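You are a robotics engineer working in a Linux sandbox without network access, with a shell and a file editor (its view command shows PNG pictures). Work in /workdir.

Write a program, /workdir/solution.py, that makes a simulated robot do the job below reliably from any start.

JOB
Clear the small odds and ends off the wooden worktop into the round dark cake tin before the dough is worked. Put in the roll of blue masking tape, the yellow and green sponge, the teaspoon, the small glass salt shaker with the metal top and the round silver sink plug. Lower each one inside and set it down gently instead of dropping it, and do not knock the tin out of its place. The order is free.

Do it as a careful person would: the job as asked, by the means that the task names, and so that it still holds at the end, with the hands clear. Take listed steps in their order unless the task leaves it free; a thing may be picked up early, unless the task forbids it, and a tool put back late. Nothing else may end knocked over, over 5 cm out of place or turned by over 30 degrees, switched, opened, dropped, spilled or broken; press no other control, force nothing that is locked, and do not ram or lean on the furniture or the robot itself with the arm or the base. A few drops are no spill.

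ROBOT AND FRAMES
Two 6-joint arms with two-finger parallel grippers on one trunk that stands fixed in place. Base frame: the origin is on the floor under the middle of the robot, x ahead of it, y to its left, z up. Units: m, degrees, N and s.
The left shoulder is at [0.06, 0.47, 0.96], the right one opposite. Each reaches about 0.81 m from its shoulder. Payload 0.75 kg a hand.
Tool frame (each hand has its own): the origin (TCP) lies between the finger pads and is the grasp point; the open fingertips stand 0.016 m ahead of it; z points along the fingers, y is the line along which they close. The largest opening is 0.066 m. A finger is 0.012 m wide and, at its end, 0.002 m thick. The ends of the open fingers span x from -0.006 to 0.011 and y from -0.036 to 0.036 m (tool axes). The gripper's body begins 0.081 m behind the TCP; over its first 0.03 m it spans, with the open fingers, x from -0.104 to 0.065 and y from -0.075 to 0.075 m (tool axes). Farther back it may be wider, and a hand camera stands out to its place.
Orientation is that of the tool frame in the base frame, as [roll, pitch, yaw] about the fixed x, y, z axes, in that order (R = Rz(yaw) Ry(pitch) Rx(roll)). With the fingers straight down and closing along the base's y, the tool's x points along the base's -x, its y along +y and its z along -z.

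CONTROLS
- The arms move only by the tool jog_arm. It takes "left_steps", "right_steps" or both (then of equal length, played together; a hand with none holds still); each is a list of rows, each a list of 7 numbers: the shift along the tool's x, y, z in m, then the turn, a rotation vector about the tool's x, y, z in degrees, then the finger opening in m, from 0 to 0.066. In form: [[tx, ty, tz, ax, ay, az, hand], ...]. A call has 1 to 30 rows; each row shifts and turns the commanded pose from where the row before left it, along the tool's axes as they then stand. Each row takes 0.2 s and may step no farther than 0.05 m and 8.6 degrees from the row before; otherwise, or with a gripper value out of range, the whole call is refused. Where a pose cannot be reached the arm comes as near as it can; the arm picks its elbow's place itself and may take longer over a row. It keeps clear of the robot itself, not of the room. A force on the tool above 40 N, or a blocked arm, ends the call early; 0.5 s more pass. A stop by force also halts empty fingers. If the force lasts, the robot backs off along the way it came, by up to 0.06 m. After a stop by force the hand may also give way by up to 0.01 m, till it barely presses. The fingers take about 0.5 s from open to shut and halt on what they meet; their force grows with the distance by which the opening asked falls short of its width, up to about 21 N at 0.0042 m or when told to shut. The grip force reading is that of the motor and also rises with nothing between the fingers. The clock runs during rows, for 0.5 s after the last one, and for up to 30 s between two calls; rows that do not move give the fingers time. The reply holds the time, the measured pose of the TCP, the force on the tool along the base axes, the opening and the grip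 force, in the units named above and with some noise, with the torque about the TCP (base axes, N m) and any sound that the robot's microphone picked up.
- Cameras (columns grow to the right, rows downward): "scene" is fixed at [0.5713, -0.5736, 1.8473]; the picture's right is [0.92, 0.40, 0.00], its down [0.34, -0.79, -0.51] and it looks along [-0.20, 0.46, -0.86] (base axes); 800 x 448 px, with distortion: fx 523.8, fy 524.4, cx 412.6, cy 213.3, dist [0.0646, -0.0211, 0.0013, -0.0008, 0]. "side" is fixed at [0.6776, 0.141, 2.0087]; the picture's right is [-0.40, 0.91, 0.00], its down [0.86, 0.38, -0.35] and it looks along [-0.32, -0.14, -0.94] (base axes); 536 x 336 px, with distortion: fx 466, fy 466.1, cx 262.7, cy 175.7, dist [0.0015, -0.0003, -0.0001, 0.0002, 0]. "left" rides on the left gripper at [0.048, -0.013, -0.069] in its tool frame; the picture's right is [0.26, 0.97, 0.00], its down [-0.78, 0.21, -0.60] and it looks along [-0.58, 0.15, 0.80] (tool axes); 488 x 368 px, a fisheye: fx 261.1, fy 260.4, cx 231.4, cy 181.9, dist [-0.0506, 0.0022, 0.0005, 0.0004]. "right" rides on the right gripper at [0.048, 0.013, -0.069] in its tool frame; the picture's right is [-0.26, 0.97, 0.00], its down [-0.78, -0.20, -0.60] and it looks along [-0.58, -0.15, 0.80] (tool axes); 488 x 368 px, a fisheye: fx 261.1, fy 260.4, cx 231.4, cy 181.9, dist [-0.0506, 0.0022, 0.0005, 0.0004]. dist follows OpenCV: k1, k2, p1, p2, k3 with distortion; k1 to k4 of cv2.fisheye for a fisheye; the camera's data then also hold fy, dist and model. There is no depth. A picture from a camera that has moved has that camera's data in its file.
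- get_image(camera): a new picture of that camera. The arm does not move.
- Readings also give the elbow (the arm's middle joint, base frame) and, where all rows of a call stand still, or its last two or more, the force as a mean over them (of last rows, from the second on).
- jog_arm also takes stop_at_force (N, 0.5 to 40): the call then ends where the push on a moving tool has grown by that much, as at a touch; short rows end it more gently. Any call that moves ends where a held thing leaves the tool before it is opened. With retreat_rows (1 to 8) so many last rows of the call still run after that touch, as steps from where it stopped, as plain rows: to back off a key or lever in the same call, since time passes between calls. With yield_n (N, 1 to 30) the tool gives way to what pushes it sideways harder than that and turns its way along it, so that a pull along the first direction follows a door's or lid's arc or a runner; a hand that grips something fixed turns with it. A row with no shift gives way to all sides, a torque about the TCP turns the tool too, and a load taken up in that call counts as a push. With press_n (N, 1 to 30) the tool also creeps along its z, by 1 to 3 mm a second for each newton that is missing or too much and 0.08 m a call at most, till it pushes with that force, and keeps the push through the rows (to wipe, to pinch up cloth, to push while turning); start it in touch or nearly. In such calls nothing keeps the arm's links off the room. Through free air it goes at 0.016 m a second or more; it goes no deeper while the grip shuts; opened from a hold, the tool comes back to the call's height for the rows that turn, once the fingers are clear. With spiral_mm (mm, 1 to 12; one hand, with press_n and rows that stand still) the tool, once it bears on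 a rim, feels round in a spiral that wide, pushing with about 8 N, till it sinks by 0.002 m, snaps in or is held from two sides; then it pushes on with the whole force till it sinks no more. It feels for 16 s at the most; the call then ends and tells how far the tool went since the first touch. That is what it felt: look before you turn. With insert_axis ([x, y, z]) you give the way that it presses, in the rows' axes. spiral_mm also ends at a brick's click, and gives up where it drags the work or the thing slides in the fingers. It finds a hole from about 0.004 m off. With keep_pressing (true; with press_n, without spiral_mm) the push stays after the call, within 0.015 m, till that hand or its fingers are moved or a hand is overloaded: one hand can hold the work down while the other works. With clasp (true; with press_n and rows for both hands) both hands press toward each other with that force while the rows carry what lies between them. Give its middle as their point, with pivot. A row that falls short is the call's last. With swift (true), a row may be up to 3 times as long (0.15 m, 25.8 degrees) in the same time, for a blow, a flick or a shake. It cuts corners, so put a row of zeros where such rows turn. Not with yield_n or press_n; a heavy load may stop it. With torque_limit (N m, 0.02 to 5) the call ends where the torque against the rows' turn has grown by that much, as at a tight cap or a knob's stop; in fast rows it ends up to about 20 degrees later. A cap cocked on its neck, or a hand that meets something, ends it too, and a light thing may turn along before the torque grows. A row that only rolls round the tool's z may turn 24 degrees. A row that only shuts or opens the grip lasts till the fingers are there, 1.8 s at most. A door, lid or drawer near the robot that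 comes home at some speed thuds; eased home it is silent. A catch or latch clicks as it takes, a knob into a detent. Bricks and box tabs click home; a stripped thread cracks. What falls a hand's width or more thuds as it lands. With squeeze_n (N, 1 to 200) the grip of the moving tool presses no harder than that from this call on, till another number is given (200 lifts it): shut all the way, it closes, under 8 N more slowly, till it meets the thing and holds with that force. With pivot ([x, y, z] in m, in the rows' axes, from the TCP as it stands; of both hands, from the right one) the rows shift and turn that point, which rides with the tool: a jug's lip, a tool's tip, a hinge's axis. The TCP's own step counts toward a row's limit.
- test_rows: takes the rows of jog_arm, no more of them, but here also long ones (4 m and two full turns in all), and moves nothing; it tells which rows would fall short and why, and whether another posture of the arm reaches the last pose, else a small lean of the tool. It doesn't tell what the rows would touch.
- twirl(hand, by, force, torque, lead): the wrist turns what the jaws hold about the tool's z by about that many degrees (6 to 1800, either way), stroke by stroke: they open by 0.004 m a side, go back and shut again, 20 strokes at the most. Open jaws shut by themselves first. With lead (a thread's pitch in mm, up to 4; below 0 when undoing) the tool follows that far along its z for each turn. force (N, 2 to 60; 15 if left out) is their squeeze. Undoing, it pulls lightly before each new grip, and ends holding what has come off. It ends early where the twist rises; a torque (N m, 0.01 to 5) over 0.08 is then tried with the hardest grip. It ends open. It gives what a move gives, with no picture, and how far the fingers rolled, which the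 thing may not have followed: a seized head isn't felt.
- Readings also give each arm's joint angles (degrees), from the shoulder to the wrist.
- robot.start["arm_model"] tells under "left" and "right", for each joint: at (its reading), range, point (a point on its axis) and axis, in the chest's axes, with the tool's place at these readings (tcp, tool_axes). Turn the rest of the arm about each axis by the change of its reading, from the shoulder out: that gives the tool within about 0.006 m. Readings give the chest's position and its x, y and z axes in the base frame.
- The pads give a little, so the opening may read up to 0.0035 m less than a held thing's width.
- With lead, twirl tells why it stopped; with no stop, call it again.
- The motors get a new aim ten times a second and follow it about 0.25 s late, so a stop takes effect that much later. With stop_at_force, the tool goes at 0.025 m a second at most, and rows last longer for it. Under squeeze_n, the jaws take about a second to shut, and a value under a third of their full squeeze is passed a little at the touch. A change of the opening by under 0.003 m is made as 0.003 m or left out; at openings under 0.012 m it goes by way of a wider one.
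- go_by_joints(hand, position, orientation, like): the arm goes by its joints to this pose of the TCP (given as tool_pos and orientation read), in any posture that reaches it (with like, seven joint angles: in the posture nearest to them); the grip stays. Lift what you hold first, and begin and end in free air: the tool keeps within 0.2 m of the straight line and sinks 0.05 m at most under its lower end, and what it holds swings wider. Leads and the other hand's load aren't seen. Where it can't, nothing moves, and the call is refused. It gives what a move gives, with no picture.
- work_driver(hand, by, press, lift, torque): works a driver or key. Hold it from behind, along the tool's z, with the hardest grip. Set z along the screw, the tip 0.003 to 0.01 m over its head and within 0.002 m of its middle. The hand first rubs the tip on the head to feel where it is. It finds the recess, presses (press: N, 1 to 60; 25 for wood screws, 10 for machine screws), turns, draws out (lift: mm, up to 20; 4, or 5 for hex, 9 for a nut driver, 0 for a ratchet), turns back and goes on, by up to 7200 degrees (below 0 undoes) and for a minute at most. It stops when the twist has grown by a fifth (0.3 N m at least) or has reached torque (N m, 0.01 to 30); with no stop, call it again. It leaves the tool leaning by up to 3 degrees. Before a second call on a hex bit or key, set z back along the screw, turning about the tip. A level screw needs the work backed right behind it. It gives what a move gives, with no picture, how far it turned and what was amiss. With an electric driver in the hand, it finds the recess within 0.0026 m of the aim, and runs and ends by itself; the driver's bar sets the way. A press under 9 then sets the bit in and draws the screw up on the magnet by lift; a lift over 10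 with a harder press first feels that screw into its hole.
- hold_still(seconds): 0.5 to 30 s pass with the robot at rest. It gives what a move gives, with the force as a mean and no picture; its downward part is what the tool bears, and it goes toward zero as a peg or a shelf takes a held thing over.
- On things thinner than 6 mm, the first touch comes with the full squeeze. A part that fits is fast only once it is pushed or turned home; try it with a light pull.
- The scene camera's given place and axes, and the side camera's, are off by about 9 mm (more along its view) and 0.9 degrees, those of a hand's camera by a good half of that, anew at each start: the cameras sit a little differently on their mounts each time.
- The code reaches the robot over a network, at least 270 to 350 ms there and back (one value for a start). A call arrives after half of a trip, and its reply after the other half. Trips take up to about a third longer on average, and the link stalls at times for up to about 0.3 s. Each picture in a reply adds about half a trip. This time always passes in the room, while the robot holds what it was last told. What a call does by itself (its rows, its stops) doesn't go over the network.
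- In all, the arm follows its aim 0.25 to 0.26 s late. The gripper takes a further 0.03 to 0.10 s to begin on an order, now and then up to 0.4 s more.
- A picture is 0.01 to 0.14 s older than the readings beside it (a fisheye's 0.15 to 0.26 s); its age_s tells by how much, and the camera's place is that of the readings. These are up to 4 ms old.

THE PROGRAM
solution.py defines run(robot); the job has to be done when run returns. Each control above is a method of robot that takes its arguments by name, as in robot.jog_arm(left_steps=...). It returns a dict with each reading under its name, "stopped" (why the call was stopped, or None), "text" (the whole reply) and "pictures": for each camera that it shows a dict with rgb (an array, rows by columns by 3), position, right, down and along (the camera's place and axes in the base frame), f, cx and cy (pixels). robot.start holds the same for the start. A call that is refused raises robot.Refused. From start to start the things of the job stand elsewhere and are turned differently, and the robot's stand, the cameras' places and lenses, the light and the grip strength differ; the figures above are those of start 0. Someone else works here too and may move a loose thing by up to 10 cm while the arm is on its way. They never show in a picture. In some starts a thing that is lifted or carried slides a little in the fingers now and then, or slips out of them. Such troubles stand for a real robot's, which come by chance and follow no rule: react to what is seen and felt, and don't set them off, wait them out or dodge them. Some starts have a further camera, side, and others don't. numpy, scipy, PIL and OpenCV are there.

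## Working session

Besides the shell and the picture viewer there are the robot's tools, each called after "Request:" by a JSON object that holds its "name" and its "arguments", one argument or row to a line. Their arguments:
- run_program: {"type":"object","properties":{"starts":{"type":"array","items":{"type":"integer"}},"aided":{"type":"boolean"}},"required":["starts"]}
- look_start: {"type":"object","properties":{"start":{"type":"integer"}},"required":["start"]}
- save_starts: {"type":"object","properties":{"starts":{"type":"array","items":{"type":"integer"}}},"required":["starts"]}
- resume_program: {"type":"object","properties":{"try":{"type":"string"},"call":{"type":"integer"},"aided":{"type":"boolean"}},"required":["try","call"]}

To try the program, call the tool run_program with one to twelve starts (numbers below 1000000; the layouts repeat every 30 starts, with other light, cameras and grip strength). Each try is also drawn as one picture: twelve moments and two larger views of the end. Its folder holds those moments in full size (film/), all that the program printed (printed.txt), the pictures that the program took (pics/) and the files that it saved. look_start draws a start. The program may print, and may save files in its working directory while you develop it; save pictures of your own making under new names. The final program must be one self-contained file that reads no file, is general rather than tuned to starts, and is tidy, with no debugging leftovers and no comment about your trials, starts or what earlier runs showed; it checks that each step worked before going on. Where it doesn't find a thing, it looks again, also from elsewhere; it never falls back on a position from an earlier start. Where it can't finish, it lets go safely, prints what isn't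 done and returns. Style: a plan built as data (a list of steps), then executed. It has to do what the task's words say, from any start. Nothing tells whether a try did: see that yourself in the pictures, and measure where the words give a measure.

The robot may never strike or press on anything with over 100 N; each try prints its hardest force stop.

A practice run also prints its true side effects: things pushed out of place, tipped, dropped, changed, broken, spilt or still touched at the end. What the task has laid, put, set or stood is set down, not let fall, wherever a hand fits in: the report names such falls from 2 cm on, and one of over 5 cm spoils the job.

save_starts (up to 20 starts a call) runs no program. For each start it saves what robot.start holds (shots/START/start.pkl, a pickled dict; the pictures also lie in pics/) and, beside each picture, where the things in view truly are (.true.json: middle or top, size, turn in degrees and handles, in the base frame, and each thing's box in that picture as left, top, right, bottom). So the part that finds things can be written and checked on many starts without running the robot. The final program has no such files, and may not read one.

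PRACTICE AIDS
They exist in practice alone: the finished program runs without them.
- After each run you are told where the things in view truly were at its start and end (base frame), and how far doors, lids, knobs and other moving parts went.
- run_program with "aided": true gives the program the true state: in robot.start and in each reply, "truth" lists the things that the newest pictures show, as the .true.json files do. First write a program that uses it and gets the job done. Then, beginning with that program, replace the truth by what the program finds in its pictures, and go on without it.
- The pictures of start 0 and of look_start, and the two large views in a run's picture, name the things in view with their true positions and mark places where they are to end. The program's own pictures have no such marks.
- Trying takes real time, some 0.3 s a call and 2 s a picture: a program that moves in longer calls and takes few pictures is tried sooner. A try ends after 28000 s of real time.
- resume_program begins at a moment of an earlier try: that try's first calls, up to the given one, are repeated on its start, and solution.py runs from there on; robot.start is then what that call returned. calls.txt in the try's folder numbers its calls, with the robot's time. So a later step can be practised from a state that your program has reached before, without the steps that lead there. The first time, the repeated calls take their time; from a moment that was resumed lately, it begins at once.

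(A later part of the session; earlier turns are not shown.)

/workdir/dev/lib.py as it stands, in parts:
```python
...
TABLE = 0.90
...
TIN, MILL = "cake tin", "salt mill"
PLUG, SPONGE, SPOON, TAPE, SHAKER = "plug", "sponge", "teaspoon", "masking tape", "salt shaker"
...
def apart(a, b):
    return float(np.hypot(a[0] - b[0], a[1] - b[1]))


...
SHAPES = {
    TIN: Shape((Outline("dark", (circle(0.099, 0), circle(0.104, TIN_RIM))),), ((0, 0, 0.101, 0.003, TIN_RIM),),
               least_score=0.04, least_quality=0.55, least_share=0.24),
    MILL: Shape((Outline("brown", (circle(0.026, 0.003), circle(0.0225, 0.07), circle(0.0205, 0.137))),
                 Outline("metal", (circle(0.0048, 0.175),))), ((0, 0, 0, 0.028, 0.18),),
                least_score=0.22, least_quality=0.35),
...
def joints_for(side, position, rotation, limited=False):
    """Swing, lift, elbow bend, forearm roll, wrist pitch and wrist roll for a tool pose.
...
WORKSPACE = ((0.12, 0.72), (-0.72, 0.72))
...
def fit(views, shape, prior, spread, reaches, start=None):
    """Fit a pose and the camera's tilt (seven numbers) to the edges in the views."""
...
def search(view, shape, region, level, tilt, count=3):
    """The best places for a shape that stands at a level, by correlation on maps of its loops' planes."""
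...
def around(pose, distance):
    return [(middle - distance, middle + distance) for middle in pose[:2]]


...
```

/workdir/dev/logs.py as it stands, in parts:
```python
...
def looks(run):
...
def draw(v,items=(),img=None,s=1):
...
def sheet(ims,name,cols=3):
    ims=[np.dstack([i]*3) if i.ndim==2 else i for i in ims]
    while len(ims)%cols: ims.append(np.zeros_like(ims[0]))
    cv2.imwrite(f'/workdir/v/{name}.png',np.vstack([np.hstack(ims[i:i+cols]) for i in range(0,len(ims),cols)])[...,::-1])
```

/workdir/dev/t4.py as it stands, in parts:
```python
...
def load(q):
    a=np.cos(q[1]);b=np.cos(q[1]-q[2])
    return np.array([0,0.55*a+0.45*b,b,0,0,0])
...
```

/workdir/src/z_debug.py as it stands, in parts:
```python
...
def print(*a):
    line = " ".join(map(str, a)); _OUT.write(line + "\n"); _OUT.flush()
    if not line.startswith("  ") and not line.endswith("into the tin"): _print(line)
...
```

```bash
cd /workdir; for s in 5 10 26; do echo "=== $s"; grep -v '^      \[' runs/013_start$s/full.txt | cut -c1-200 | grep -v '^   nb'; done
```

```text
=== 5
   survey ke tin [9 8] z0.0 | t mill [ 9 -3] z0.0 | g tape [ 1 16] z0.0 | sponge [9 8] z0.0 | plug [6 8] z0.0 | shaker [4 7] z0.0 | aspoon [10 16] z0.0 
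   sight True shaker [4 1] z-1.7 [ 0.3 -0.4  0. ] q0.70
   refine True shaker [ 3 -2] z-2.6 [-2.8  0.5 -0.2] q0.69
   sight True plug [5 7] z-0.4 [-0.   0.2  0. ] q0.98
   refine True plug [3 3] z-1.4 [-1.4  1.2 -0.1] q0.89
   survey ke tin [4 1] z0.0 | t mill [ 4 -5] z0.0 | g tape [-1  5] z0.0 | sponge [5 3] z0.0 | plug [1 2] z0.0 | shaker [ 2 -2] z0.0 | aspoon [6 2] z0.0 
   step lean 30 hold [0.0, 0.0, 0.021, 0.0] room 49 from [0.384, -0.181, 0.9, 0.262] to [0.455, -0.01, 0.904, 0.262]
plug: right hand, into the tin
   sight True plug [-1  8] z0.9 [-1.6  1.  -0.1] q0.97
   refine True plug [-4  9] z1.5 [-1.3  2.1 -0.1] q0.75
   held off [ 1. -8. -2.] tilt 1 w 19.3
   sight True ke tin [-1  5] z2.6 [-1.3  1.7 -0.1] q0.95
   held off [ 1. -9. -1.] tilt 1 w 19.3
   sight True ke tin [0 5] z2.4 [-1.4  1.3 -0.1] q0.83
  set down -1.7 mm from the expected height True
   measure plug [-2  8] z6.4 q0.83 true [0.453, -0.014, 0.917]
   step lean -15 hold [0.033, 0.019, 0.02, 0.785] room 12 from [0.503, -0.197, 0.9, 1.691] to [0.391, 0.044, 0.906, 3.927]
sponge: right hand, into the tin
   sight True sponge [1 5] z2.4 [-1.2  1.5 -0.1] q1.01
   refine True sponge [0 8] z1.4 [ 0.4  2.1 -0.1] q1.00
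   held off [ 3. -8. -3.] tilt None w 31.4
   sight True ke tin [-2 10] z0.5 [ 0.4  2.2 -0.1] q0.89
   held off [ 3. -9. -3.] tilt None w 31.4
   sight True ke tin [-2 10] z-0.1 [ 0.4  2.2 -0.1] q0.73
  set down +1.8 mm from the expected height True
   measure sponge [-2  8] z8.6 q1.00 true [0.392, 0.044, 0.92]
   step lean 20 hold [-0.012, 0.0, 0.01, 0.0] room 29 from [0.525, 0.247, 0.9, 5.976] to [0.399, 0.049, 0.935, 0.262]
teaspoon: left hand, into the tin
   sight True aspoon [ 3 -6] z0.8 [-2.5  0.6 -0.1] q0.90
   refine True aspoon [ 0 -3] z2.6 [-1.3  1.2 -0.1] q0.91
   held off [-12.  -1.  -1.] tilt 4 w 5.0
   sight True ke tin [ 1 -5] z2.7 [-0.2  1.9 -0.1] q0.90
   held off [-12.  -1.  -2.] tilt 3 w 5.0
   sight True ke tin [ 0 -6] z1.9 [-0.1  1.9 -0.1] q0.95
  set down -5.7 mm from the expected height False
   measure aspoon [4 3] z36.9 q0.95 true [0.385, 0.027, 0.94]
   step lean -20 hold [0.0, 0.047, 0.016, 0.0] room 39 from [0.493, 0.39, 0.9, 3.142] to [0.401, 0.033, 0.943, 2.618]
masking tape: left hand, into the tin
   sight True g tape [-4 -1] z0.5 [-0.1  1.8 -0.1] q1.01
   refine False g tape [ 0 85] z0.5 [-0.1  1.8 -0.1] q0.02
   step lean -20 hold [0.0, 0.047, 0.016, 0.0] room 42 from [0.49, 0.384, 0.901, 3.142] to [0.401, 0.033, 0.943, 2.618]
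masking tape: left hand, into the tin
   sight True g tape [ 1 -1] z0.2 [-0.4  1.7 -0.1] q1.00
   step lean -20 hold [0.0, 0.047, 0.016, 0.0] room 26 from [0.491, 0.298, 0.9, 4.451] to [0.401, 0.033, 0.943, 2.618]
masking tape: left hand, into the tin
   sight True g tape [ 0 -4] z0.9 [-0.7  1.8 -0.1] q0.99
   refine True g tape [ 0 -5] z0.3 [-1.3  1.5 -0.1] q1.00
   held off [ 8. -2. -3.] tilt 17 w 15.4
   sight True ke tin [-2 -3] z-0.2 [-1.3  1.5 -0.1] q0.78
   held off [ 8. -3. -4.] tilt 17 w 15.4
   sight True ke tin [-2 -3] z-0.1 [-1.3  1.5 -0.1] q0.78
  set down -2.4 mm from the expected height True
   measure g tape [-3 -2] z37.3 q0.70 true [0.403, 0.046, 0.948]
   step lean -35 hold [0.0, 0.0, 0.069, 0.0] room 31 from [0.409, 0.158, 0.9, 1.833] to [0.389, -0.054, 0.904, 1.833]
salt shaker: left hand, into the tin
   sight True shaker [-5 -4] z-2.8 [-1.4  1.6 -0.1] q1.00
   refine True shaker [-2 -1] z-2.0 [ 0.   0.1 -0.1] q0.99
   refine True shaker [-2 -1] z-2.0 [0.1 0.2 0. ] q0.98
   held off [1. 4. 2.] tilt 1 w 34.4
   sight True ke tin [-4 -2] z-1.9 [-0.  -0.3 -0. ] q1.05
   held off [1. 4. 2.] tilt 1 w 34.4
   sight True ke tin [-4 -1] z-1.7 [ 0.1 -0.3 -0. ] q1.00
  set down +9.1 mm from the expected height True
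   measure shaker [-46  -2] z2.3 q1.00 true [0.433, -0.049, 0.928]
All five things are in the tin.
cpu 50 robot 354.3
=== 10
   survey ke tin [-2  7] z0.0 | - | g tape [-4 12] z0.0 | sponge [3 9] z0.0 | plug [3 6] z0.0 | shaker [ 3 17] z0.0 | aspoon [-2 17] z0.0 
   sight True shaker [7 9] z-2.9 [-0.2 -0.2 -0. ] q0.61
   refine True shaker [6 6] z-2.9 [-3.   0.8  0.2] q0.59
   sight True plug [0 5] z0.9 [-0.1  0.2  0. ] q0.97
   refine True plug [-2  3] z0.3 [-1.   1.1  0. ] q0.97
   survey ke tin [-4  5] z0.0 | t mill [-1  3] z0.0 | g tape [-7  1] z0.0 | sponge [-1  5] z0.0 | plug [-1  1] z0.0 | shaker [-1  6] z0.0 | aspoon [-4  4] z0.0 
   step lean 20 hold [0.0, 0.0, 0.021, 0.0] room 79 from [0.304, -0.401, 0.9, 0.0] to [0.479, -0.075, 0.904, 0.524]
plug: right hand, into the tin
   sight True plug [-3  2] z1.3 [-1.   1.1  0. ] q0.97
   refine True plug [-2  1] z1.1 [-1.3  0.8 -0. ] q0.79
plug: it has left the fingers
   survey ke tin [-4  3] z0.0 | t mill [-1  3] z0.0 | g tape [-8  2] z0.0 | sponge [0 2] z0.0 | plug [ 1 -1] z0.0 | shaker [-3  6] z0.0 | aspoon [-4  5] z0.0 
   step lean -15 hold [0.0, 0.0, 0.021, 0.0] room 44 from [0.332, -0.381, 0.9, 3.142] to [0.479, -0.097, 0.904, 3.403]
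plug: right hand, into the tin
   sight True plug [-1  1] z-0.2 [-1.3  0.7 -0. ] q1.00
   refine True plug [-1  3] z0.2 [-0.5  0.4 -0. ] q1.00
plug: it has left the fingers
   survey ke tin [-3  8] z0.0 | t mill [5 3] z0.0 | g tape [-1  3] z0.0 | sponge [1 7] z0.0 | - | shaker [-7  8] z0.0 | aspoon [7 2] z0.0 
   step lean -5 hold [0.033, -0.019, 0.02, 2.356] room 26 from [0.431, -0.277, 0.9, 2.009] to [0.41, -0.112, 0.904, 2.094]
sponge: right hand, into the tin
   sight True sponge [0 2] z0.5 [-0.5  0.5  0. ] q0.84
   refine True sponge [0 1] z0.6 [-0.8  0.5  0. ] q0.84
   held off [ 2. -0. -9.] tilt None w 30.7
   sight True ke tin [-2  3] z0.0 [-0.6  0.5  0. ] q0.95
   held off [ 2.  0. -8.] tilt None w 30.7
   sight True ke tin [-2  2] z-0.1 [-0.7  0.5  0. ] q0.86
  set down -4.2 mm from the expected height False
   measure sponge [-1  3] z7.4 q1.00 true [0.411, -0.122, 0.92]
   step lean -45 hold [-0.012, 0.0, 0.01, 0.0] room -0 from [0.402, 0.045, 0.9, 3.111] to [0.411, -0.108, 0.935, 2.618]
teaspoon: right hand, into the tin
   sight True aspoon [-3  0] z-0.1 [-0.6  0.2  0. ] q0.90
   step lean 45 hold [-0.012, 0.0, 0.01, 3.142] room 1 from [0.392, 0.043, 0.9, 3.154] to [0.41, -0.365, 0.9, 2.618]
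teaspoon: right hand, to a handier place
   sight True aspoon [-2  2] z-1.3 [-0.6 -0.2  0. ] q0.96
   step lean 50 hold [-0.012, 0.0, 0.01, 3.142] room 1 from [0.393, 0.045, 0.899, 3.15] to [0.41, -0.365, 0.9, 2.618]
teaspoon: right hand, to a handier place
   sight True aspoon [0 2] z-2.2 [-0.6 -0.3  0. ] q0.93
   step lean 45 hold [-0.012, 0.0, 0.01, 3.142] room -1 from [0.395, 0.045, 0.898, 3.152] to [0.41, -0.365, 0.9, 2.618]
teaspoon: right hand, to a handier place
   sight True aspoon [-1  2] z-1.4 [-0.5 -0.2  0. ] q0.92
   step lean -45 hold [0.0, -0.047, 0.016, 0.0] room 12 from [0.376, 0.379, 0.9, 3.403] to [0.421, -0.118, 0.941, 2.618]
masking tape: left hand, into the tin
   sight True g tape [8 5] z0.7 [-3.7  0.5  0.2] q1.00
   refine True g tape [12  2] z5.9 [-5.5 -2.1  0.1] q0.75
   refine True g tape [12  2] z5.5 [-5.8 -2.  -0. ] q0.53
masking tape: it has left the fingers
   survey ke tin [-1  6] z0.0 | t mill [4 3] z0.0 | g tape [12 -7] z0.0 | sponge [0 6] z7.5 | plug [2 7] z0.0 | shaker [ 7 -5] z0.0 | aspoon [ 12 -14] z0.0 
   step lean -20 hold [0.0, 0.0, 0.021, 0.0] room 55 from [0.425, -0.306, 0.9, 3.142] to [0.482, -0.074, 0.904, 3.403]
plug: right hand, into the tin
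   sight True plug [1 2] z-0.5 [-0.5 -0.2  0. ] q1.00
   refine True plug [-1  2] z-0.2 [-0.7  0.6  0. ] q1.00
   held off [ 4. -2.  2.] tilt 0 w 19.1
   sight True ke tin [-2  1] z0.4 [-0.6  0.5  0. ] q0.86
   held off [ 4. -2.  2.] tilt 0 w 19.1
   sight True ke tin [-2  1] z0.9 [-0.5  0.5 -0. ] q0.89
  set down -3.7 mm from the expected height True
   measure plug [-6  0] z4.9 q0.89 true [0.487, -0.079, 0.917]
   step lean -45 hold [0.0, -0.047, 0.016, 0.0] room 12 from [0.471, 0.31, 0.9, 3.142] to [0.421, -0.119, 0.942, 2.618]
masking tape: left hand, into the tin
   sight True g tape [9 1] z-0.7 [-5.9 -1.5 -0. ] q1.00
   refine True g tape [10  1] z1.0 [-5.8 -2.2 -0.1] q0.88
   held off [-12.   4.   1.] tilt 1 w 20.2
   sight True ke tin [12 -2] z0.7 [-5.5 -2.2 -0.1] q0.96
   held off [-11.   4.   1.] tilt 2 w 20.2
   sight True ke tin [ 9 -2] z0.5 [-5.5 -2.2 -0.1] q0.95
  set down -2.3 mm from the expected height True
   measure g tape [11  2] z39.9 q0.72 true [0.423, -0.115, 0.948]
   step lean -10 hold [0.0, 0.0, 0.069, 0.0] room 86 from [0.318, 0.233, 0.9, 3.142] to [0.305, 0.035, 0.9, 9.163]
salt shaker: left hand, to a handier place
   sight True shaker [8 3] z-2.3 [-5.6 -2.2 -0.1] q0.83
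   refine True shaker [3 3] z-1.2 [-5.4  0.8 -0. ] q0.43
  set down +0.6 mm from the expected height True
   step lean -35 hold [0.0, 0.0, 0.069, 0.0] room 27 from [0.305, 0.035, 0.9, 10.734] to [0.443, -0.021, 0.905, 4.712]
salt shaker: right hand, into the tin
   sight True shaker [-2  3] z1.0 [-0.5  0.4 -0. ] q0.99
   refine True shaker [-1  2] z2.8 [-0.8  0.2 -0. ] q0.78
   held off [ 1. -0. -4.] tilt 0 w 34.9
   sight True ke tin [1 0] z0.1 [-0.8  0.2 -0. ] q0.72
   held off [-0. -1. -3.] tilt 1 w 34.9
   sight False ke tin [1 0] z0.1 [-0.8  0.2 -0. ] q0.00
  set down +5.4 mm from the expected height True
   measure shaker [ 2 -1] z4.1 q0.00 true [0.433, -0.018, 0.948]
Not done: teaspoon
cpu 108 robot 628.8
=== 26
   survey ke tin [-6 13] z0.0 | - | g tape [ -2 -10] z0.0 | sponge [ 9 15] z0.0 | plug [-1 21] z0.0 | shaker [  4 -12] z0.0 | - 
   sight True shaker [-1 -5] z-1.6 [ 0.1 -0.3 -0. ] q0.52
   refine True shaker [ 0 -3] z-2.1 [ 1.6 -1.  -0. ] q0.54
   sight True plug [2 8] z-1.8 [-0.2  0.1 -0. ] q0.99
   refine True plug [ 2 -3] z0.4 [-4.9 -0.4 -0.4] q0.99
   survey ke tin [-5 -2] z0.0 | - | g tape [ 1 -4] z0.0 | sponge [12 -4] z0.0 | plug [ 2 -1] z0.0 | shaker [ 5 -4] z0.0 | - 
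   step lean -15 hold [0.0, 0.0, 0.021, 0.0] room 43 from [0.48, -0.362, 0.9, 3.927] to [0.385, -0.094, 0.904, 4.451]
plug: right hand, into the tin
   sight True plug [ 4 -6] z-0.4 [-4.9 -0.5 -0.5] q1.00
   refine False plug [ 87 -44] z-0.4 [-4.9 -0.5 -0.5] q0.00
   step lean -15 hold [0.0, 0.0, 0.021, 0.0] room 39 from [0.482, -0.367, 0.9, 1.309] to [0.414, -0.193, 0.903, 2.094]
plug: right hand, into the tin
   sight True plug [ 1 -5] z-1.5 [-4.7 -0.1 -0.4] q0.78
   step lean -10 hold [0.0, 0.0, 0.021, 0.0] room 33 from [0.396, -0.328, 0.898, 1.833] to [0.414, -0.193, 0.903, 2.094]
plug: right hand, into the tin
   sight True plug [-2 -1] z-2.5 [-4.6 -0.1 -0.4] q0.92
   refine True plug [-2  1] z-2.1 [-3.4 -0.1 -0.4] q0.95
   held off [ 2. -2.  3.] tilt 1 w 19.0
   sight True ke tin [-5  1] z-1.8 [-3.1 -0.1 -0.5] q0.88
   held off [ 2. -3.  4.] tilt 1 w 19.0
   sight True ke tin [-4  1] z-1.8 [-2.9 -0.3 -0.5] q0.88
  set down +0.8 mm from the expected height True
   measure plug [-2  2] z2.2 q0.88 true [0.408, -0.183, 0.917]
   step lean -5 hold [0.033, -0.019, 0.02, 2.356] room 74 from [0.464, -0.486, 0.9, 4.33] to [0.346, -0.131, 0.902, 0.785]
sponge: right hand, into the tin
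   sight True sponge [4 0] z-0.6 [-3.  -0.3 -0.5] q1.00
sponge: the right hand ended 35 mm short (stopped in row 7 (right hand): the force on the tool passed its limit at 41 N (the readings are from after the stop); the commanded pose is now the measured o
   survey ke tin [-3  2] z0.0 | t mill [9 0] z0.0 | g tape [ 7 -4] z0.0 | sponge [9 1] z0.0 | plug [-1  3] z4.0 | shaker [ 7 -6] z0.0 | aspoon [ 4 -4] z0.0 
   step lean 0 hold [0.033, -0.019, 0.02, -0.785] room 31 from [0.461, -0.481, 0.9, 1.173] to [0.347, -0.13, 0.904, 0.785]
sponge: right hand, into the tin
   sight True sponge [ 4 -1] z-1.3 [-3.  -0.3 -0.5] q1.00
   refine True sponge [1 0] z-0.0 [-2.4  1.6 -0.5] q1.00
   held off [ 2. -2. -3.] tilt None w 32.1
   sight True ke tin [-7  2] z-0.2 [-2.4  1.5 -0.5] q1.00
   held off [ 3. -2. -4.] tilt None w 32.1
   sight True ke tin [-6  2] z-0.3 [-2.2  1.3 -0.5] q0.93
  set down -5.5 mm from the expected height False
   measure sponge [-4  2] z7.0 q1.02 true [0.343, -0.132, 0.92]
   step lean 15 hold [-0.012, 0.0, 0.01, 0.0] room 18 from [0.464, 0.052, 0.9, 4.797] to [0.306, 0.061, 0.9, 4.712]
teaspoon: left hand, to a handier place
   sight True aspoon [ 1 -7] z0.2 [ 1.5 -1.1  0. ] q0.96
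   refine True aspoon [ 0 -6] z2.2 [ 1.2 -0.8  0. ] q0.66
  set down +0.2 mm from the expected height True
   step lean 20 hold [-0.012, 0.0, 0.01, 3.142] room 28 from [0.306, 0.061, 0.9, 4.712] to [0.356, -0.146, 0.934, 1.571]
teaspoon: right hand, into the tin
   sight True aspoon [-4  3] z1.5 [-2.5  1.2 -0.5] q0.82
   refine True aspoon [0 3] z4.2 [-1.8 -1.6 -0.6] q0.72
   held off [  2. -11.   1.] tilt 2 w 5.3
   sight False ke tin [  6 -14] z-1.0 [-1.8 -1.6 -0.6] q0.00
   held off [  3. -12.   1.] tilt 2 w 5.3
   sight False ke tin [  6 -14] z-1.0 [-1.8 -1.6 -0.6] q0.00
teaspoon: the tin is not where it was
  set down +0.1 mm from the expected height True
   survey ke tin [-1  8] z0.0 | t mill [9 0] z0.0 | g tape [-3 -4] z0.0 | sponge [1 8] z7.3 | plug [1 9] z4.0 | shaker [-3 -3] z0.0 | aspoon [ 1 -9] z0.0 
   step lean 20 hold [-0.012, 0.0, 0.01, 3.142] room 22 from [0.31, 0.062, 0.9, 4.71] to [0.349, -0.124, 0.935, 1.571]
teaspoon: right hand, into the tin
   sight True aspoon [0 5] z2.5 [-2.  -1.7 -0.6] q0.87
   refine True aspoon [-1  5] z3.1 [-1.9 -1.2 -0.6] q0.72
   held off [  3. -12.   4.] tilt 1 w 5.3
   sight False ke tin [-1  8] z0.0 [-1.9 -1.2 -0.6] q0.00
   held off [  3. -12.   3.] tilt 1 w 5.3
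   sight False ke tin [-1  8] z0.0 [-1.9 -1.2 -0.6] q0.00
teaspoon: the tin is not where it was
  set down -1.1 mm from the expected height True
   survey ke tin [-2  7] z0.0 | t mill [9 0] z0.0 | g tape [ 1 -5] z0.0 | sponge [0 7] z7.3 | plug [0 8] z4.0 | shaker [ 7 -8] z0.0 | aspoon [  3 -10] z0.0 
   step lean 20 hold [-0.012, 0.0, 0.01, 3.142] room 23 from [0.312, 0.063, 0.9, 4.703] to [0.348, -0.125, 0.935, 1.571]
teaspoon: right hand, into the tin
   sight True aspoon [0 4] z2.4 [-2.2 -1.3 -0.6] q0.86
   refine True aspoon [0 4] z4.0 [-1.8 -1.3 -0.6] q0.76
   held off [ 3. -9.  1.] tilt 1 w 5.4
   sight False ke tin [-2  7] z0.0 [-1.8 -1.3 -0.6] q0.00
   held off [ 3. -8.  1.] tilt 1 w 5.4
   sight False ke tin [-2  7] z0.0 [-1.8 -1.3 -0.6] q0.00
teaspoon: the tin is not where it was
  set down +0.3 mm from the expected height True
   survey ke tin [0 5] z0.0 | t mill [12  2] z0.0 | g tape [ 6 -5] z0.0 | sponge [1 5] z7.3 | plug [2 6] z4.0 | shaker [ 7 -8] z0.0 | aspoon [  7 -12] z0.0 
   step lean 40 hold [0.0, 0.047, 0.016, 0.0] room 34 from [0.395, 0.309, 0.9, 0.0] to [0.35, -0.137, 0.941, 5.236]
masking tape: left hand, into the tin
   sight True g tape [-2 -2] z-1.4 [ 2.6 -0.3 -0. ] q1.00
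   refine True g tape [-1 -1] z-0.4 [ 3.6 -1.1 -0.1] q0.87
   held off [ 1.  3. -5.] tilt 2 w 18.5
   sight True ke tin [3 1] z-0.3 [ 3.5 -1.2 -0.1] q0.91
   held off [ 1.  3. -5.] tilt 1 w 18.4
   sight True ke tin [5 1] z0.0 [ 3.4 -1.2 -0.1] q0.72
   held off [ 1.  2. -3.] tilt 2 w 18.4
   sight True ke tin [1 1] z-0.1 [ 3.3 -1.2 -0.1] q0.85
   held off [ 1.  2. -5.] tilt 2 w 18.5
   sight True ke tin [5 1] z-0.2 [ 3.3 -1.2 -0.1] q0.78
   held off [ 1.  3. -3.] tilt 1 w 18.4
   sight True ke tin [2 1] z-0.1 [ 3.2 -1.3 -0.1] q0.78
  set down -1.4 mm from the expected height True
   measure g tape [-3  1] z37.3 q0.69 true [0.358, -0.141, 0.947]
   step lean 50 hold [0.0, 0.0, 0.069, 0.0] room 14 from [0.388, 0.163, 0.9, 1.047] to [0.442, -0.121, 0.904, 0.262]
salt shaker: right hand, into the tin
   sight True shaker [8 6] z1.5 [-2.1 -1.  -0.6] q0.76
   step lean -10 hold [0.0, 0.0, 0.069, 0.0] room 55 from [0.393, 0.172, 0.902, 2.88] to [0.306, 0.021, 0.9, 8.901]
salt shaker: left hand, to a handier place
   sight True shaker [-2 -1] z-3.5 [ 3.2 -1.2 -0.1] q0.84
   refine True shaker [-5 -3] z-1.1 [ 2.2  0.6 -0.1] q0.78
  set down +6.2 mm from the expected height True
   step lean -15 hold [0.0, 0.0, 0.069, 0.0] room 28 from [0.306, 0.021, 0.9, 10.21] to [0.442, -0.111, 0.904, 3.665]
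salt shaker: right hand, into the tin
   sight True shaker [-20   7] z-0.2 [-2.1 -1.1 -0.6] q0.38
   refine False shaker [-20   7] z-0.2 [-2.1 -1.1 -0.6] q0.31
   step lean 20 hold [0.0, 0.0, 0.069, 0.0] room 25 from [0.361, 0.017, 0.9, 1.571] to [0.441, -0.109, 0.906, 0.524]
salt shaker: right hand, into the tin
   sight False shaker [-20   7] z-0.2 [-2.1 -1.1 -0.6] q0.00
salt shaker: the salt shaker is not where it was
   survey ke tin [-3  8] z0.0 | t mill [12  2] z0.0 | g tape [-7  8] z37.4 | sponge [-1  6] z7.3 | plug [-1  9] z4.0 | - | aspoon [-8 -3] z0.0 
Not done: teaspoon, salt shaker
cpu 125 robot 829.0
```

View /workdir/runs/013_start3/film.png

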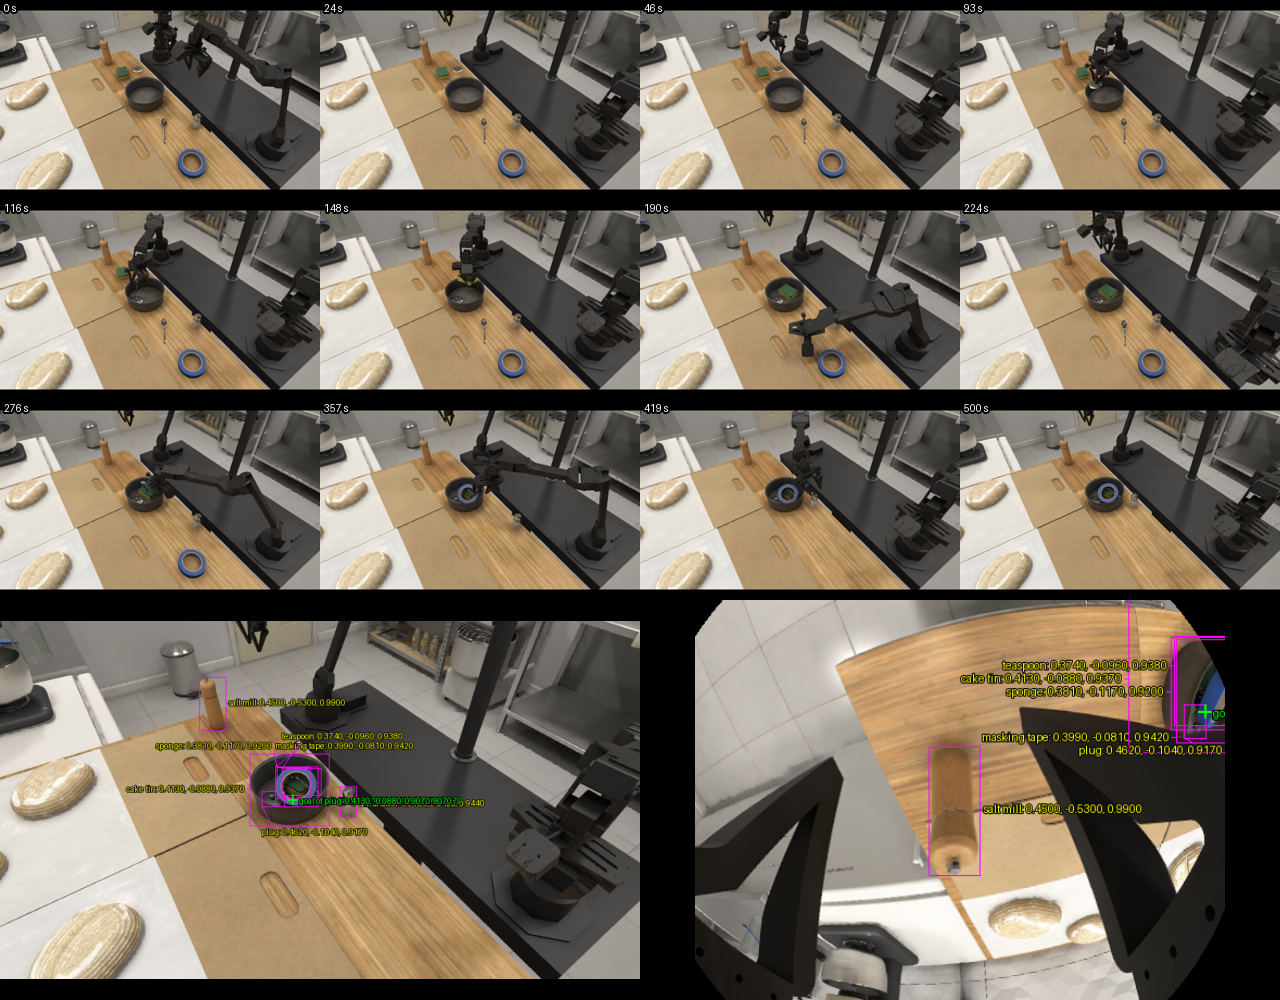

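```bash
cd /workdir; tail -22 runs/013_start5/full.txt | cut -c1-170; echo; grep -n -B14 -A5 "set down +6.2" runs/013_start26/full.txt | cut -c1-170; echo; grep -n -B14 -A5 "set down +5.4" runs/013_start10/full.txt | cut -c1-170; grep -h "set down\|met \|^salt" runs/01[23]*/full.txt | grep -A1 "^salt" | grep -v "^--" | paste - - | cut -c1-120
```

```text
      [321s l 2r {'squeeze_n': 200} [0.4043, 0.1624, 0.9679] w34.4 g29.3 F[1.8, 0.1, 5.6]  ]
      [322s l 5r  [0.4043, 0.1619, 0.9944] w34.4 g29.5 F[0.3, -0.7, -11.0]  ]
      [327s l 18r  [0.3961, -0.0449, 1.0869] w34.4 g28.7 F[-10.8, 15.5, -7.3]  ]
   held off [1. 4. 2.] tilt 1 w 34.4
   sight True ke tin [-4 -2] z-1.9 [-0.  -0.3 -0. ] q1.05
      [329s l 4r  [0.3845, -0.0477, 1.0574] w34.4 g29.4 F[19.3, -25.3, 7.7]  ]
   held off [1. 4. 2.] tilt 1 w 34.4
   sight True ke tin [-4 -1] z-1.7 [ 0.1 -0.3 -0. ] q1.00
      [332s l 8r  [0.388, -0.046, 1.0291] w34.4 g28.6 F[15.8, -21.9, 5.7]  ]
      [334s l 8r  [0.3835, -0.0467, 0.9979] w34.4 g28.9 F[2.0, -2.7, 5.5]  ]
      [336s l 5r  [0.3881, -0.0469, 0.9821] w34.4 g29.0 F[4.5, -5.1, 7.5]  ]
      [338s l 3r  [0.3846, -0.0454, 0.9824] w34.4 g29.5 F[16.4, -20.0, 3.8]  ]
      [339s l 2r  [0.3851, -0.0477, 0.982] w34.4 g29.2 F[-12.9, 16.1, -0.1]  ]
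  set down +9.1 mm from the expected height True
      [341s l 5r  [0.3861, -0.048, 0.9756] w48.4 g0.7 F[-0.7, 1.5, 2.9]  ]
      [344s l 13r  [0.3865, -0.0487, 1.059] w48.4 g0.0 F[-16.1, 22.6, -10.4]  ]
      [346s l 2r  [0.3873, -0.0492, 1.0597] w66.1 g0.1 F[-11.7, 15.9, -6.6]  ]
   measure shaker [-46  -2] z2.3 q1.00 true [0.433, -0.049, 0.928]
      [353s l 30r  [0.2889, 0.4991, 1.1624] w66.1 g0.1 F[12.6, -0.6, 10.1]  ]
      [354s l 2r  [0.2885, 0.4991, 1.1623] w66.1 g0.0 F[10.2, 0.0, 6.0]  ]
All five things are in the tin.
cpu 50 robot 354.3

317-   nb shaker [-2 -1] z-3.5
318-      [716s l 7r  [0.3785, 0.1649, 1.0117] w66.0 g0.0 F[2.0, -1.7, 5.7]  ]
319-   refine True shaker [-5 -3] z-1.1 [ 2.2  0.6 -0.1] q0.78
320-   nb shaker [-5 -3] z-1.1
321-      [718s l 2r  [0.3785, 0.1647, 1.0097] w55.9 g0.1 F[-2.9, 4.2, 0.3]  ]
322-      [721s l 10r  [0.377, 0.1641, 0.9711] w55.9 g0.1 F[1.8, -0.8, 6.2]  ]
323-      [723s l 3r  [0.3761, 0.1642, 0.9693] w44.0 g0.1 F[-0.7, 2.5, 3.3]  ]
324-      [724s l 2r {'squeeze_n': 200} [0.376, 0.164, 0.9691] w35.2 g23.3 F[-0.1, 2.0, 5.4]  ]
325-      [726s l 5r  [0.3749, 0.1641, 0.9983] w35.2 g22.5 F[1.2, 0.5, -10.2]  ]
326-      [730s l 12r  [0.3032, 0.0228, 1.0109] w35.2 g23.5 F[-7.4, 16.6, -7.2]  ]
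327-      [732s l 8r  [0.3042, 0.0229, 0.9813] w35.2 g22.3 F[0.1, -2.0, 5.2]  ]
328-      [733s l 2r  [0.3038, 0.0221, 0.9787] w35.2 g22.5 F[4.7, -6.4, 8.7]  ]
329-      [735s l 2r  [0.305, 0.0225, 0.9785] w35.2 g22.1 F[7.4, -15.8, 14.1]  ]
330-      [736s l 2r  [0.3041, 0.0225, 0.9786] w35.2 g22.5 F[7.7, -14.1, 15.6]  ]
331:  set down +6.2 mm from the expected height True
332-      [738s l 5r  [0.3044, 0.0224, 0.9785] w38.2 g0.2 F[4.2, -9.3, 4.4]  ["left hand out of reach, approached as far as the arm can: row 1 (row 1: the arm can't take 
333-      [740s l 7r  [0.2989, 0.0269, 1.0161] w48.3 g0.1 F[0.1, 1.2, -7.9]  ]
334-      [742s l 2r  [0.2982, 0.0265, 1.017] w66.0 g0.1 F[0.2, -3.0, -6.0]  ]
335-   step lean -15 hold [0.0, 0.0, 0.069, 0.0] room 28 from [0.306, 0.021, 0.9, 10.21] to [0.442, -0.111, 0.904, 3.665]
336-salt shaker: right hand, into the tin

266-      [593s r 2r {'squeeze_n': 200} [0.3026, 0.0282, 0.9733] w34.9 g27.1 F[4.3, 4.3, 8.2]  ]
267-      [594s r 5r  [0.3029, 0.0266, 0.9993] w34.9 g27.5 F[1.3, 1.6, -9.6]  ]
268-      [598s r 14r  [0.4319, -0.0187, 1.0871] w34.9 g27.1 F[-20.5, -17.3, -12.0]  ]
269-   held off [ 1. -0. -4.] tilt 0 w 34.9
270-   sight True ke tin [1 0] z0.1 [-0.8  0.2 -0. ] q0.72
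271-      [600s r 4r  [0.4364, -0.0231, 1.0559] w34.9 g27.2 F[22.5, 19.7, 6.2]  ]
272-   held off [-0. -1. -3.] tilt 1 w 34.9
273-   sight False ke tin [1 0] z0.1 [-0.8  0.2 -0. ] q0.00
274-      [603s r 8r  [0.4343, -0.0222, 1.0269] w34.9 g26.9 F[21.0, 16.4, 4.1]  ]
275-      [606s r 8r  [0.4351, -0.0246, 0.9979] w32.3 g27.0 F[2.0, 2.2, 4.9]  ]
276-      [608s r 5r  [0.4365, -0.0239, 0.9825] w32.3 g26.7 F[1.2, 1.5, 5.4]  ]
277-      [609s r 2r  [0.4347, -0.0232, 0.9807] w32.3 g26.7 F[-11.7, -11.6, 1.0]  ]
278-      [610s r 2r  [0.4352, -0.0219, 0.9804] w32.3 g26.8 F[3.6, 1.6, 9.4]  ]
279-      [611s r 2r  [0.4351, -0.0207, 0.98] w32.3 g26.0 F[10.2, 9.0, 14.5]  ]
280:  set down +5.4 mm from the expected height True
281-      [614s r 5r  [0.4349, -0.0204, 0.9803] w48.3 g0.1 F[0.5, 0.8, 0.2]  ]
282-      [618s r 13r  [0.4375, -0.0233, 1.0586] w48.3 g0.2 F[-18.5, -15.8, -8.8]  ]
283-      [620s r 2r  [0.4375, -0.0233, 1.0587] w65.9 g0.0 F[-2.6, -2.3, -2.9]  ]
284-   measure shaker [ 2 -1] z4.1 q0.00 true [0.433, -0.018, 0.948]
285-      [629s r 27r  [0.2871, -0.4993, 1.1586] w65.9 g0.1 F[11.5, -0.1, 7.7]  ]
salt shaker: left hand, to a handier place	  set down +0.6 mm from the expected height True
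salt shaker: right hand, into the tin	  set down +5.4 mm from the expected height True
salt shaker: left hand, into the tin	  set down -2.7 mm from the expected height True
salt shaker: right hand, into the tin	salt shaker: the right hand ended 189 mm short (stopped in row 7 (right hand): the
  set down -0.8 mm from the expected height True	salt shaker: right hand, into the tin
  set down +2.1 mm from the expected height True	salt shaker: left hand, into the tin
salt shaker: it met something at +22 mm	  set down -1.1 mm from the expected height True
salt shaker: left hand, into the tin	  set down +3.6 mm from the expected height True
salt shaker: right hand, into the tin	salt shaker: left hand, to a handier place
  set down +6.2 mm from the expected height True	salt shaker: right hand, into the tin
salt shaker: right hand, into the tin	salt shaker: the salt shaker is not where it was
  set down +1.9 mm from the expected height True	salt shaker: left hand, into the tin
  set down -1.0 mm from the expected height True	salt shaker: left hand, to a handier place
  set down -4.4 mm from the expected height True	salt shaker: right hand, into the tin
salt shaker: it met something at +29 mm	  set down +6.3 mm from the expected height True
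salt shaker: left hand, into the tin	  set down +4.7 mm from the expected height True
salt shaker: left hand, into the tin	  set down +9.1 mm from the expected height True
salt shaker: left hand, into the tin	  set down -0.7 mm from the expected height True
salt shaker: left hand, into the tin	  set down -1.3 mm from the expected height True
```

```bash
cd /workdir; cat > dev/y1.py <<'E'
from logs import *
ims=[]
for run,idx in (('013_start5',(-3,-2,-1)),('013_start3',None),('013_start26',None)):
    L=looks(run)
    if run=='013_start3':
        k=[i for i,v in enumerate(L) if v.load is not None][-1]; idx=(k-7,k-1,k)
    if run=='013_start26':
        k=[i for i,v in enumerate(L) if v.load is not None and TAPE not in v.packed and v.width<.01][-1]; idx=(k-1,k,len(L)-10)
    for i in idx: ims.append(draw(L[i]))
sheet(ims,'y1')
E
cd dev; python y1.py
```

```text
(no output)
```

View /workdir/v/y1.png

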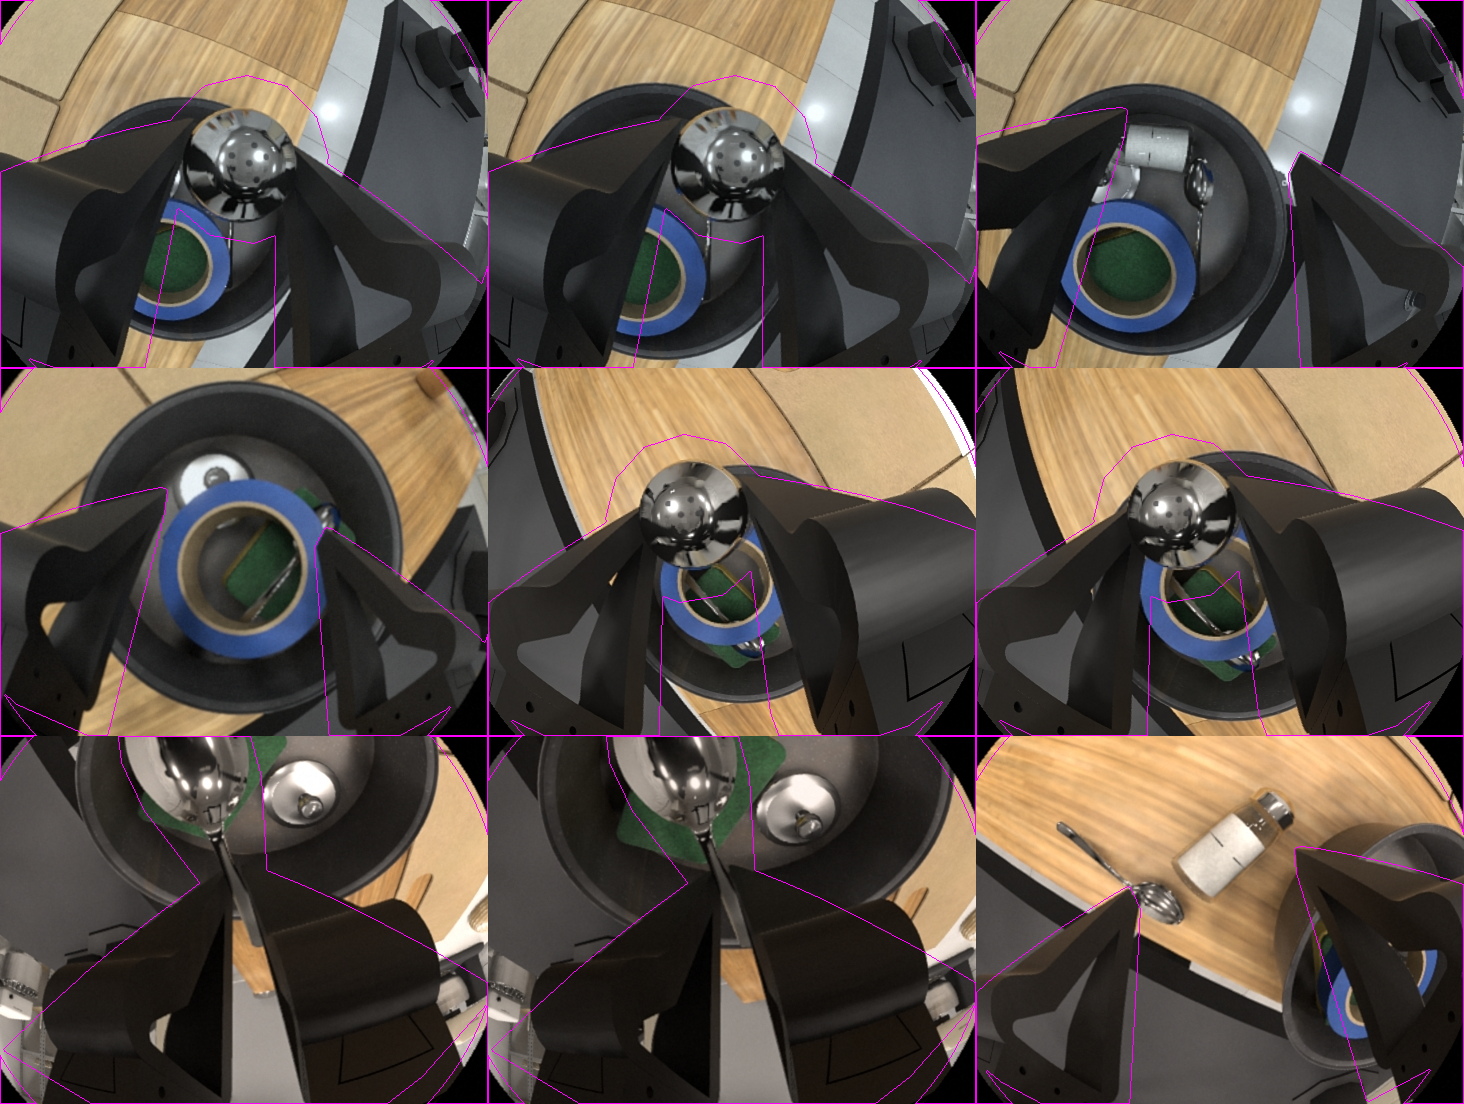

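```bash
cd /workdir; cat > dev/y2.py <<'E'
from logs import *
import os,re
rows=[]
for run in sorted(os.listdir('/workdir/runs')):
    p=f'/workdir/runs/{run}/log.pkl'
    if not os.path.exists(p) or int(run[:3])<9: continue
    L=pickle.load(open(p,'rb')); prev=None; grips=0
    for e in L:
        if e[0]!='jog': continue
        k,r=e[1],e[2]; h='left' if 'left_steps' in k else 'right'
        J=r[h+'_joint angles']; pos=np.array(r[h+'_tool_pos']); R=Rotation.from_euler('xyz',r[h+'_orientation'],degrees=True).as_matrix()
        b=np.degrees(joints_for(h,pos,R)[2]); F=np.linalg.norm(r[h+'_ft_force'])
        if 'squeeze_n' in k: grips+=1; gw=r[h+'_gripper_width']; gt=r['time']; gp=pos
        st=r['stopped'] or ''
        rows.append((b,F))
        if 'passed its limit' in st: print(run,'STOP',h,f'bend {b:.0f} F {F:.0f}',pos.round(3),st[:18],len(k[h+'_steps']))
        if 'left the tool' in st: print(run,'slip grip#',grips,f'w0 {gw*1e3:.0f} w {r[h+"_gripper_width"]*1e3:.1f} dt {r["time"]-gt:.1f}',(pos-gp).round(3),st[:18])
rows=np.array(rows)
for lo in range(20,70,4):
    m=rows[(rows[:,0]>=lo)&(rows[:,0]<lo+4),1]
    if len(m): print(lo,len(m),np.percentile(m,[50,90,100]).round())
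E
cd dev; python y2.py; cat u7.py
```

```text
010_start3 slip grip# 3 w0 19 w 0.0 dt 5.6 [0.112 0.155 0.108] stopped in row 12 
011_start1 slip grip# 9 w0 58 w 37.6 dt 3.3 [ 0.    -0.001  0.041] stopped in row 7 (
011_start7 slip grip# 5 w0 52 w 51.5 dt 0.0 [0. 0. 0.] stopped in row 5 (
011_start7 slip grip# 10 w0 54 w 54.5 dt 0.0 [0. 0. 0.] stopped in row 3 (
011_start7 slip grip# 10 w0 54 w 54.0 dt 1.6 [0.002 0.001 0.012] stopped in row 2 (
012_start1 slip grip# 5 w0 54 w 36.2 dt 2.3 [0.001 0.002 0.03 ] stopped in row 5 (
012_start8 slip grip# 5 w0 52 w 33.9 dt 2.4 [ 0.001 -0.001  0.03 ] stopped in row 5 (
013_start0 slip grip# 1 w0 20 w 0.0 dt 2.5 [-0.002 -0.001  0.028] stopped in row 5 (
013_start0 STOP left bend 26 F 33 [ 0.498 -0.04   1.019] stopped in row 4 ( 8
013_start0 slip grip# 4 w0 20 w 0.0 dt 4.3 [-0.002  0.007  0.112] stopped in row 6 (
013_start0 STOP left bend 26 F 36 [ 0.352 -0.093  1.057] stopped in row 3 ( 7
013_start10 slip grip# 1 w0 19 w 0.0 dt 4.7 [0.05  0.042 0.066] stopped in row 8 (
013_start10 slip grip# 2 w0 19 w 0.0 dt 5.3 [0.105 0.117 0.098] stopped in row 11 
013_start10 slip grip# 4 w0 19 w 0.0 dt 5.7 [ 0.091 -0.147  0.1  ] stopped in row 13 
013_start13 slip grip# 3 w0 5 w 0.0 dt 2.4 [-0.    -0.001  0.03 ] stopped in row 5 (
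013_start14 STOP right bend 26 F 33 [0.397 0.09  1.058] stopped in row 7 ( 16
013_start2 slip grip# 1 w0 19 w 0.0 dt 4.9 [0.023 0.093 0.091] stopped in row 9 (
013_start26 STOP right bend 85 F 14 [ 0.437 -0.502  0.992] stopped in row 7 ( 7
013_start3 slip grip# 3 w0 5 w 0.0 dt 2.3 [ 0.    -0.     0.032] stopped in row 5 (
20 2 [16. 25. 27.]
24 117 [25. 34. 37.]
28 54 [30. 33. 38.]
32 137 [28. 34. 37.]
36 118 [25. 33. 37.]
40 276 [23. 30. 33.]
44 231 [19. 27. 32.]
48 196 [10. 26. 31.]
52 154 [ 9. 25. 33.]
56 181 [11. 23. 26.]
60 121 [12. 22. 32.]
64 143 [18. 21. 24.]
68 102 [17. 20. 23.]
from t12 import *
class R: pass
for i in map(int,sys.argv[1:]):
    r=R();r.start=geo.start(i);j=Job(r);j.poses=tw(i);t0=time.time()
    feet=np.vstack([placed(SHAPES[n].skin,p) for n,p in j.poses.items()])[:,:2];wt=feet.min(0),feet.max(0)
    out=[]
    for m in make_plan(j.poses,j.packed,wt):
        pk=j.room_to_pick(m)
        pt=grasp_room(m.side,m.name,m.goal[None],m.hold,m.lean,tall(j.solids(m.name)),False)[0].item()
        out.append(f'{m.name[-4:]} {m.side[0]}{np.degrees(m.lean):3.0f} {pk*1e3:2.0f}/{pt*1e3:2.0f}'+('' if m.tin is not None else f' ->{m.goal[:2].round(2)}'))
        j.poses[m.name]=m.goal
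    P=j.poses;g=lambda a,b:-4*np.log(pair_costs(a,P[a][None],b,P[b][None]).item())
    wall=[(TIN_INSIDE-(np.linalg.norm(footprint(n,P[n][None])[0]-P[TIN][:2],axis=-1)+footprint(n,P[n][None])[1]).max())*1e3 for n in ORDER]
    print(i,' | '.join(out),'gap',np.round([g(SPONGE,o) for o in (PLUG,SPOON,TAPE,SHAKER)]+[g(SHAKER,o) for o in (PLUG,SPOON,TAPE)]).astype(int),'wall',np.round(wall).astype(int),round(time.time()-t0,1),flush=True)
```

```bash
cd /workdir; cat dev/w7.py; cat > dev/y3.py <<'E'
from logs import *
L=looks('013_start26')
ims=[draw(v) for v in L[:8]]
F=[e for e in pickle.load(open('/workdir/runs/013_start26/log.pkl','rb')) if e[0]=='fixed']
ims.append(cv2.resize(F[0][1]['rgb'],(488,368)))
sheet(ims,'y3')
t=F[0][2]; print({n:t[n]['centre'] for n in t if n in SHAPES})
for v in L[:8]:
    for n in (MILL,SPOON):
        reg=WORKSPACE[0],around(v.origin,.25)[1]
        c=search(v,SHAPES[n],reg,TABLE,v.tilt)
        c=[(round(s,2),p[:2].round(2),round(fit([v],SHAPES[n],np.r_[p,v.tilt],np.array([.01,.01,.004,.15*(n==SPOON),.01,.01,.005]),(9,6,4,3,3)).quality,2)) for s,p in c if apart(p,t[n]['centre'])<.05]
        if c: print(v.side,v.pivot.round(2),n,c)
E
cd dev; python y3.py
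```

```text
from logs import *
import geo
class R: pass
for run in sys.argv[1:]:
    log=pickle.load(open(f'/workdir/runs/{run}/log.pkl','rb'))
    L=looks(run);views=L[:8]+[View(e[1]) for e in log if e[0]=='fixed'][:1]
    r=R();r.start=geo.start(0);j=Job(r);t0=time.time()
    j.interpret(views)
    v=L[7]
    sh=[find(w,SHAKER,(WORKSPACE[0],around(w.origin,.25)[1]) if w.side else WORKSPACE,np.zeros(3),.01 if w.side else 0) for w in views]
    print(run,{n[-5:]:((j.poses[n]-tpose(v,n))[:2]*1e3).round().tolist() if n in j.poses else None for n in ORDER},[None if s is None else (round(s.share,2),round(apart(s.pose,tpose(v,SHAKER))*1e3)) for s in sh],round(time.time()-t0))
{'masking tape': [0.389, 0.314, 0.912], 'cake tin': [0.38, -0.142, 0.937], 'sponge': [0.452, -0.482, 0.916], 'teaspoon': [0.459, 0.067, 0.907], 'salt shaker': [0.385, 0.166, 0.944], 'plug': [0.478, -0.361, 0.913], 'salt mill': [0.45, -0.58, 0.99]}
right [ 0.29 -0.5   1.16] salt mill [(0.29, array([ 0.45, -0.56]), 0.32)]
```

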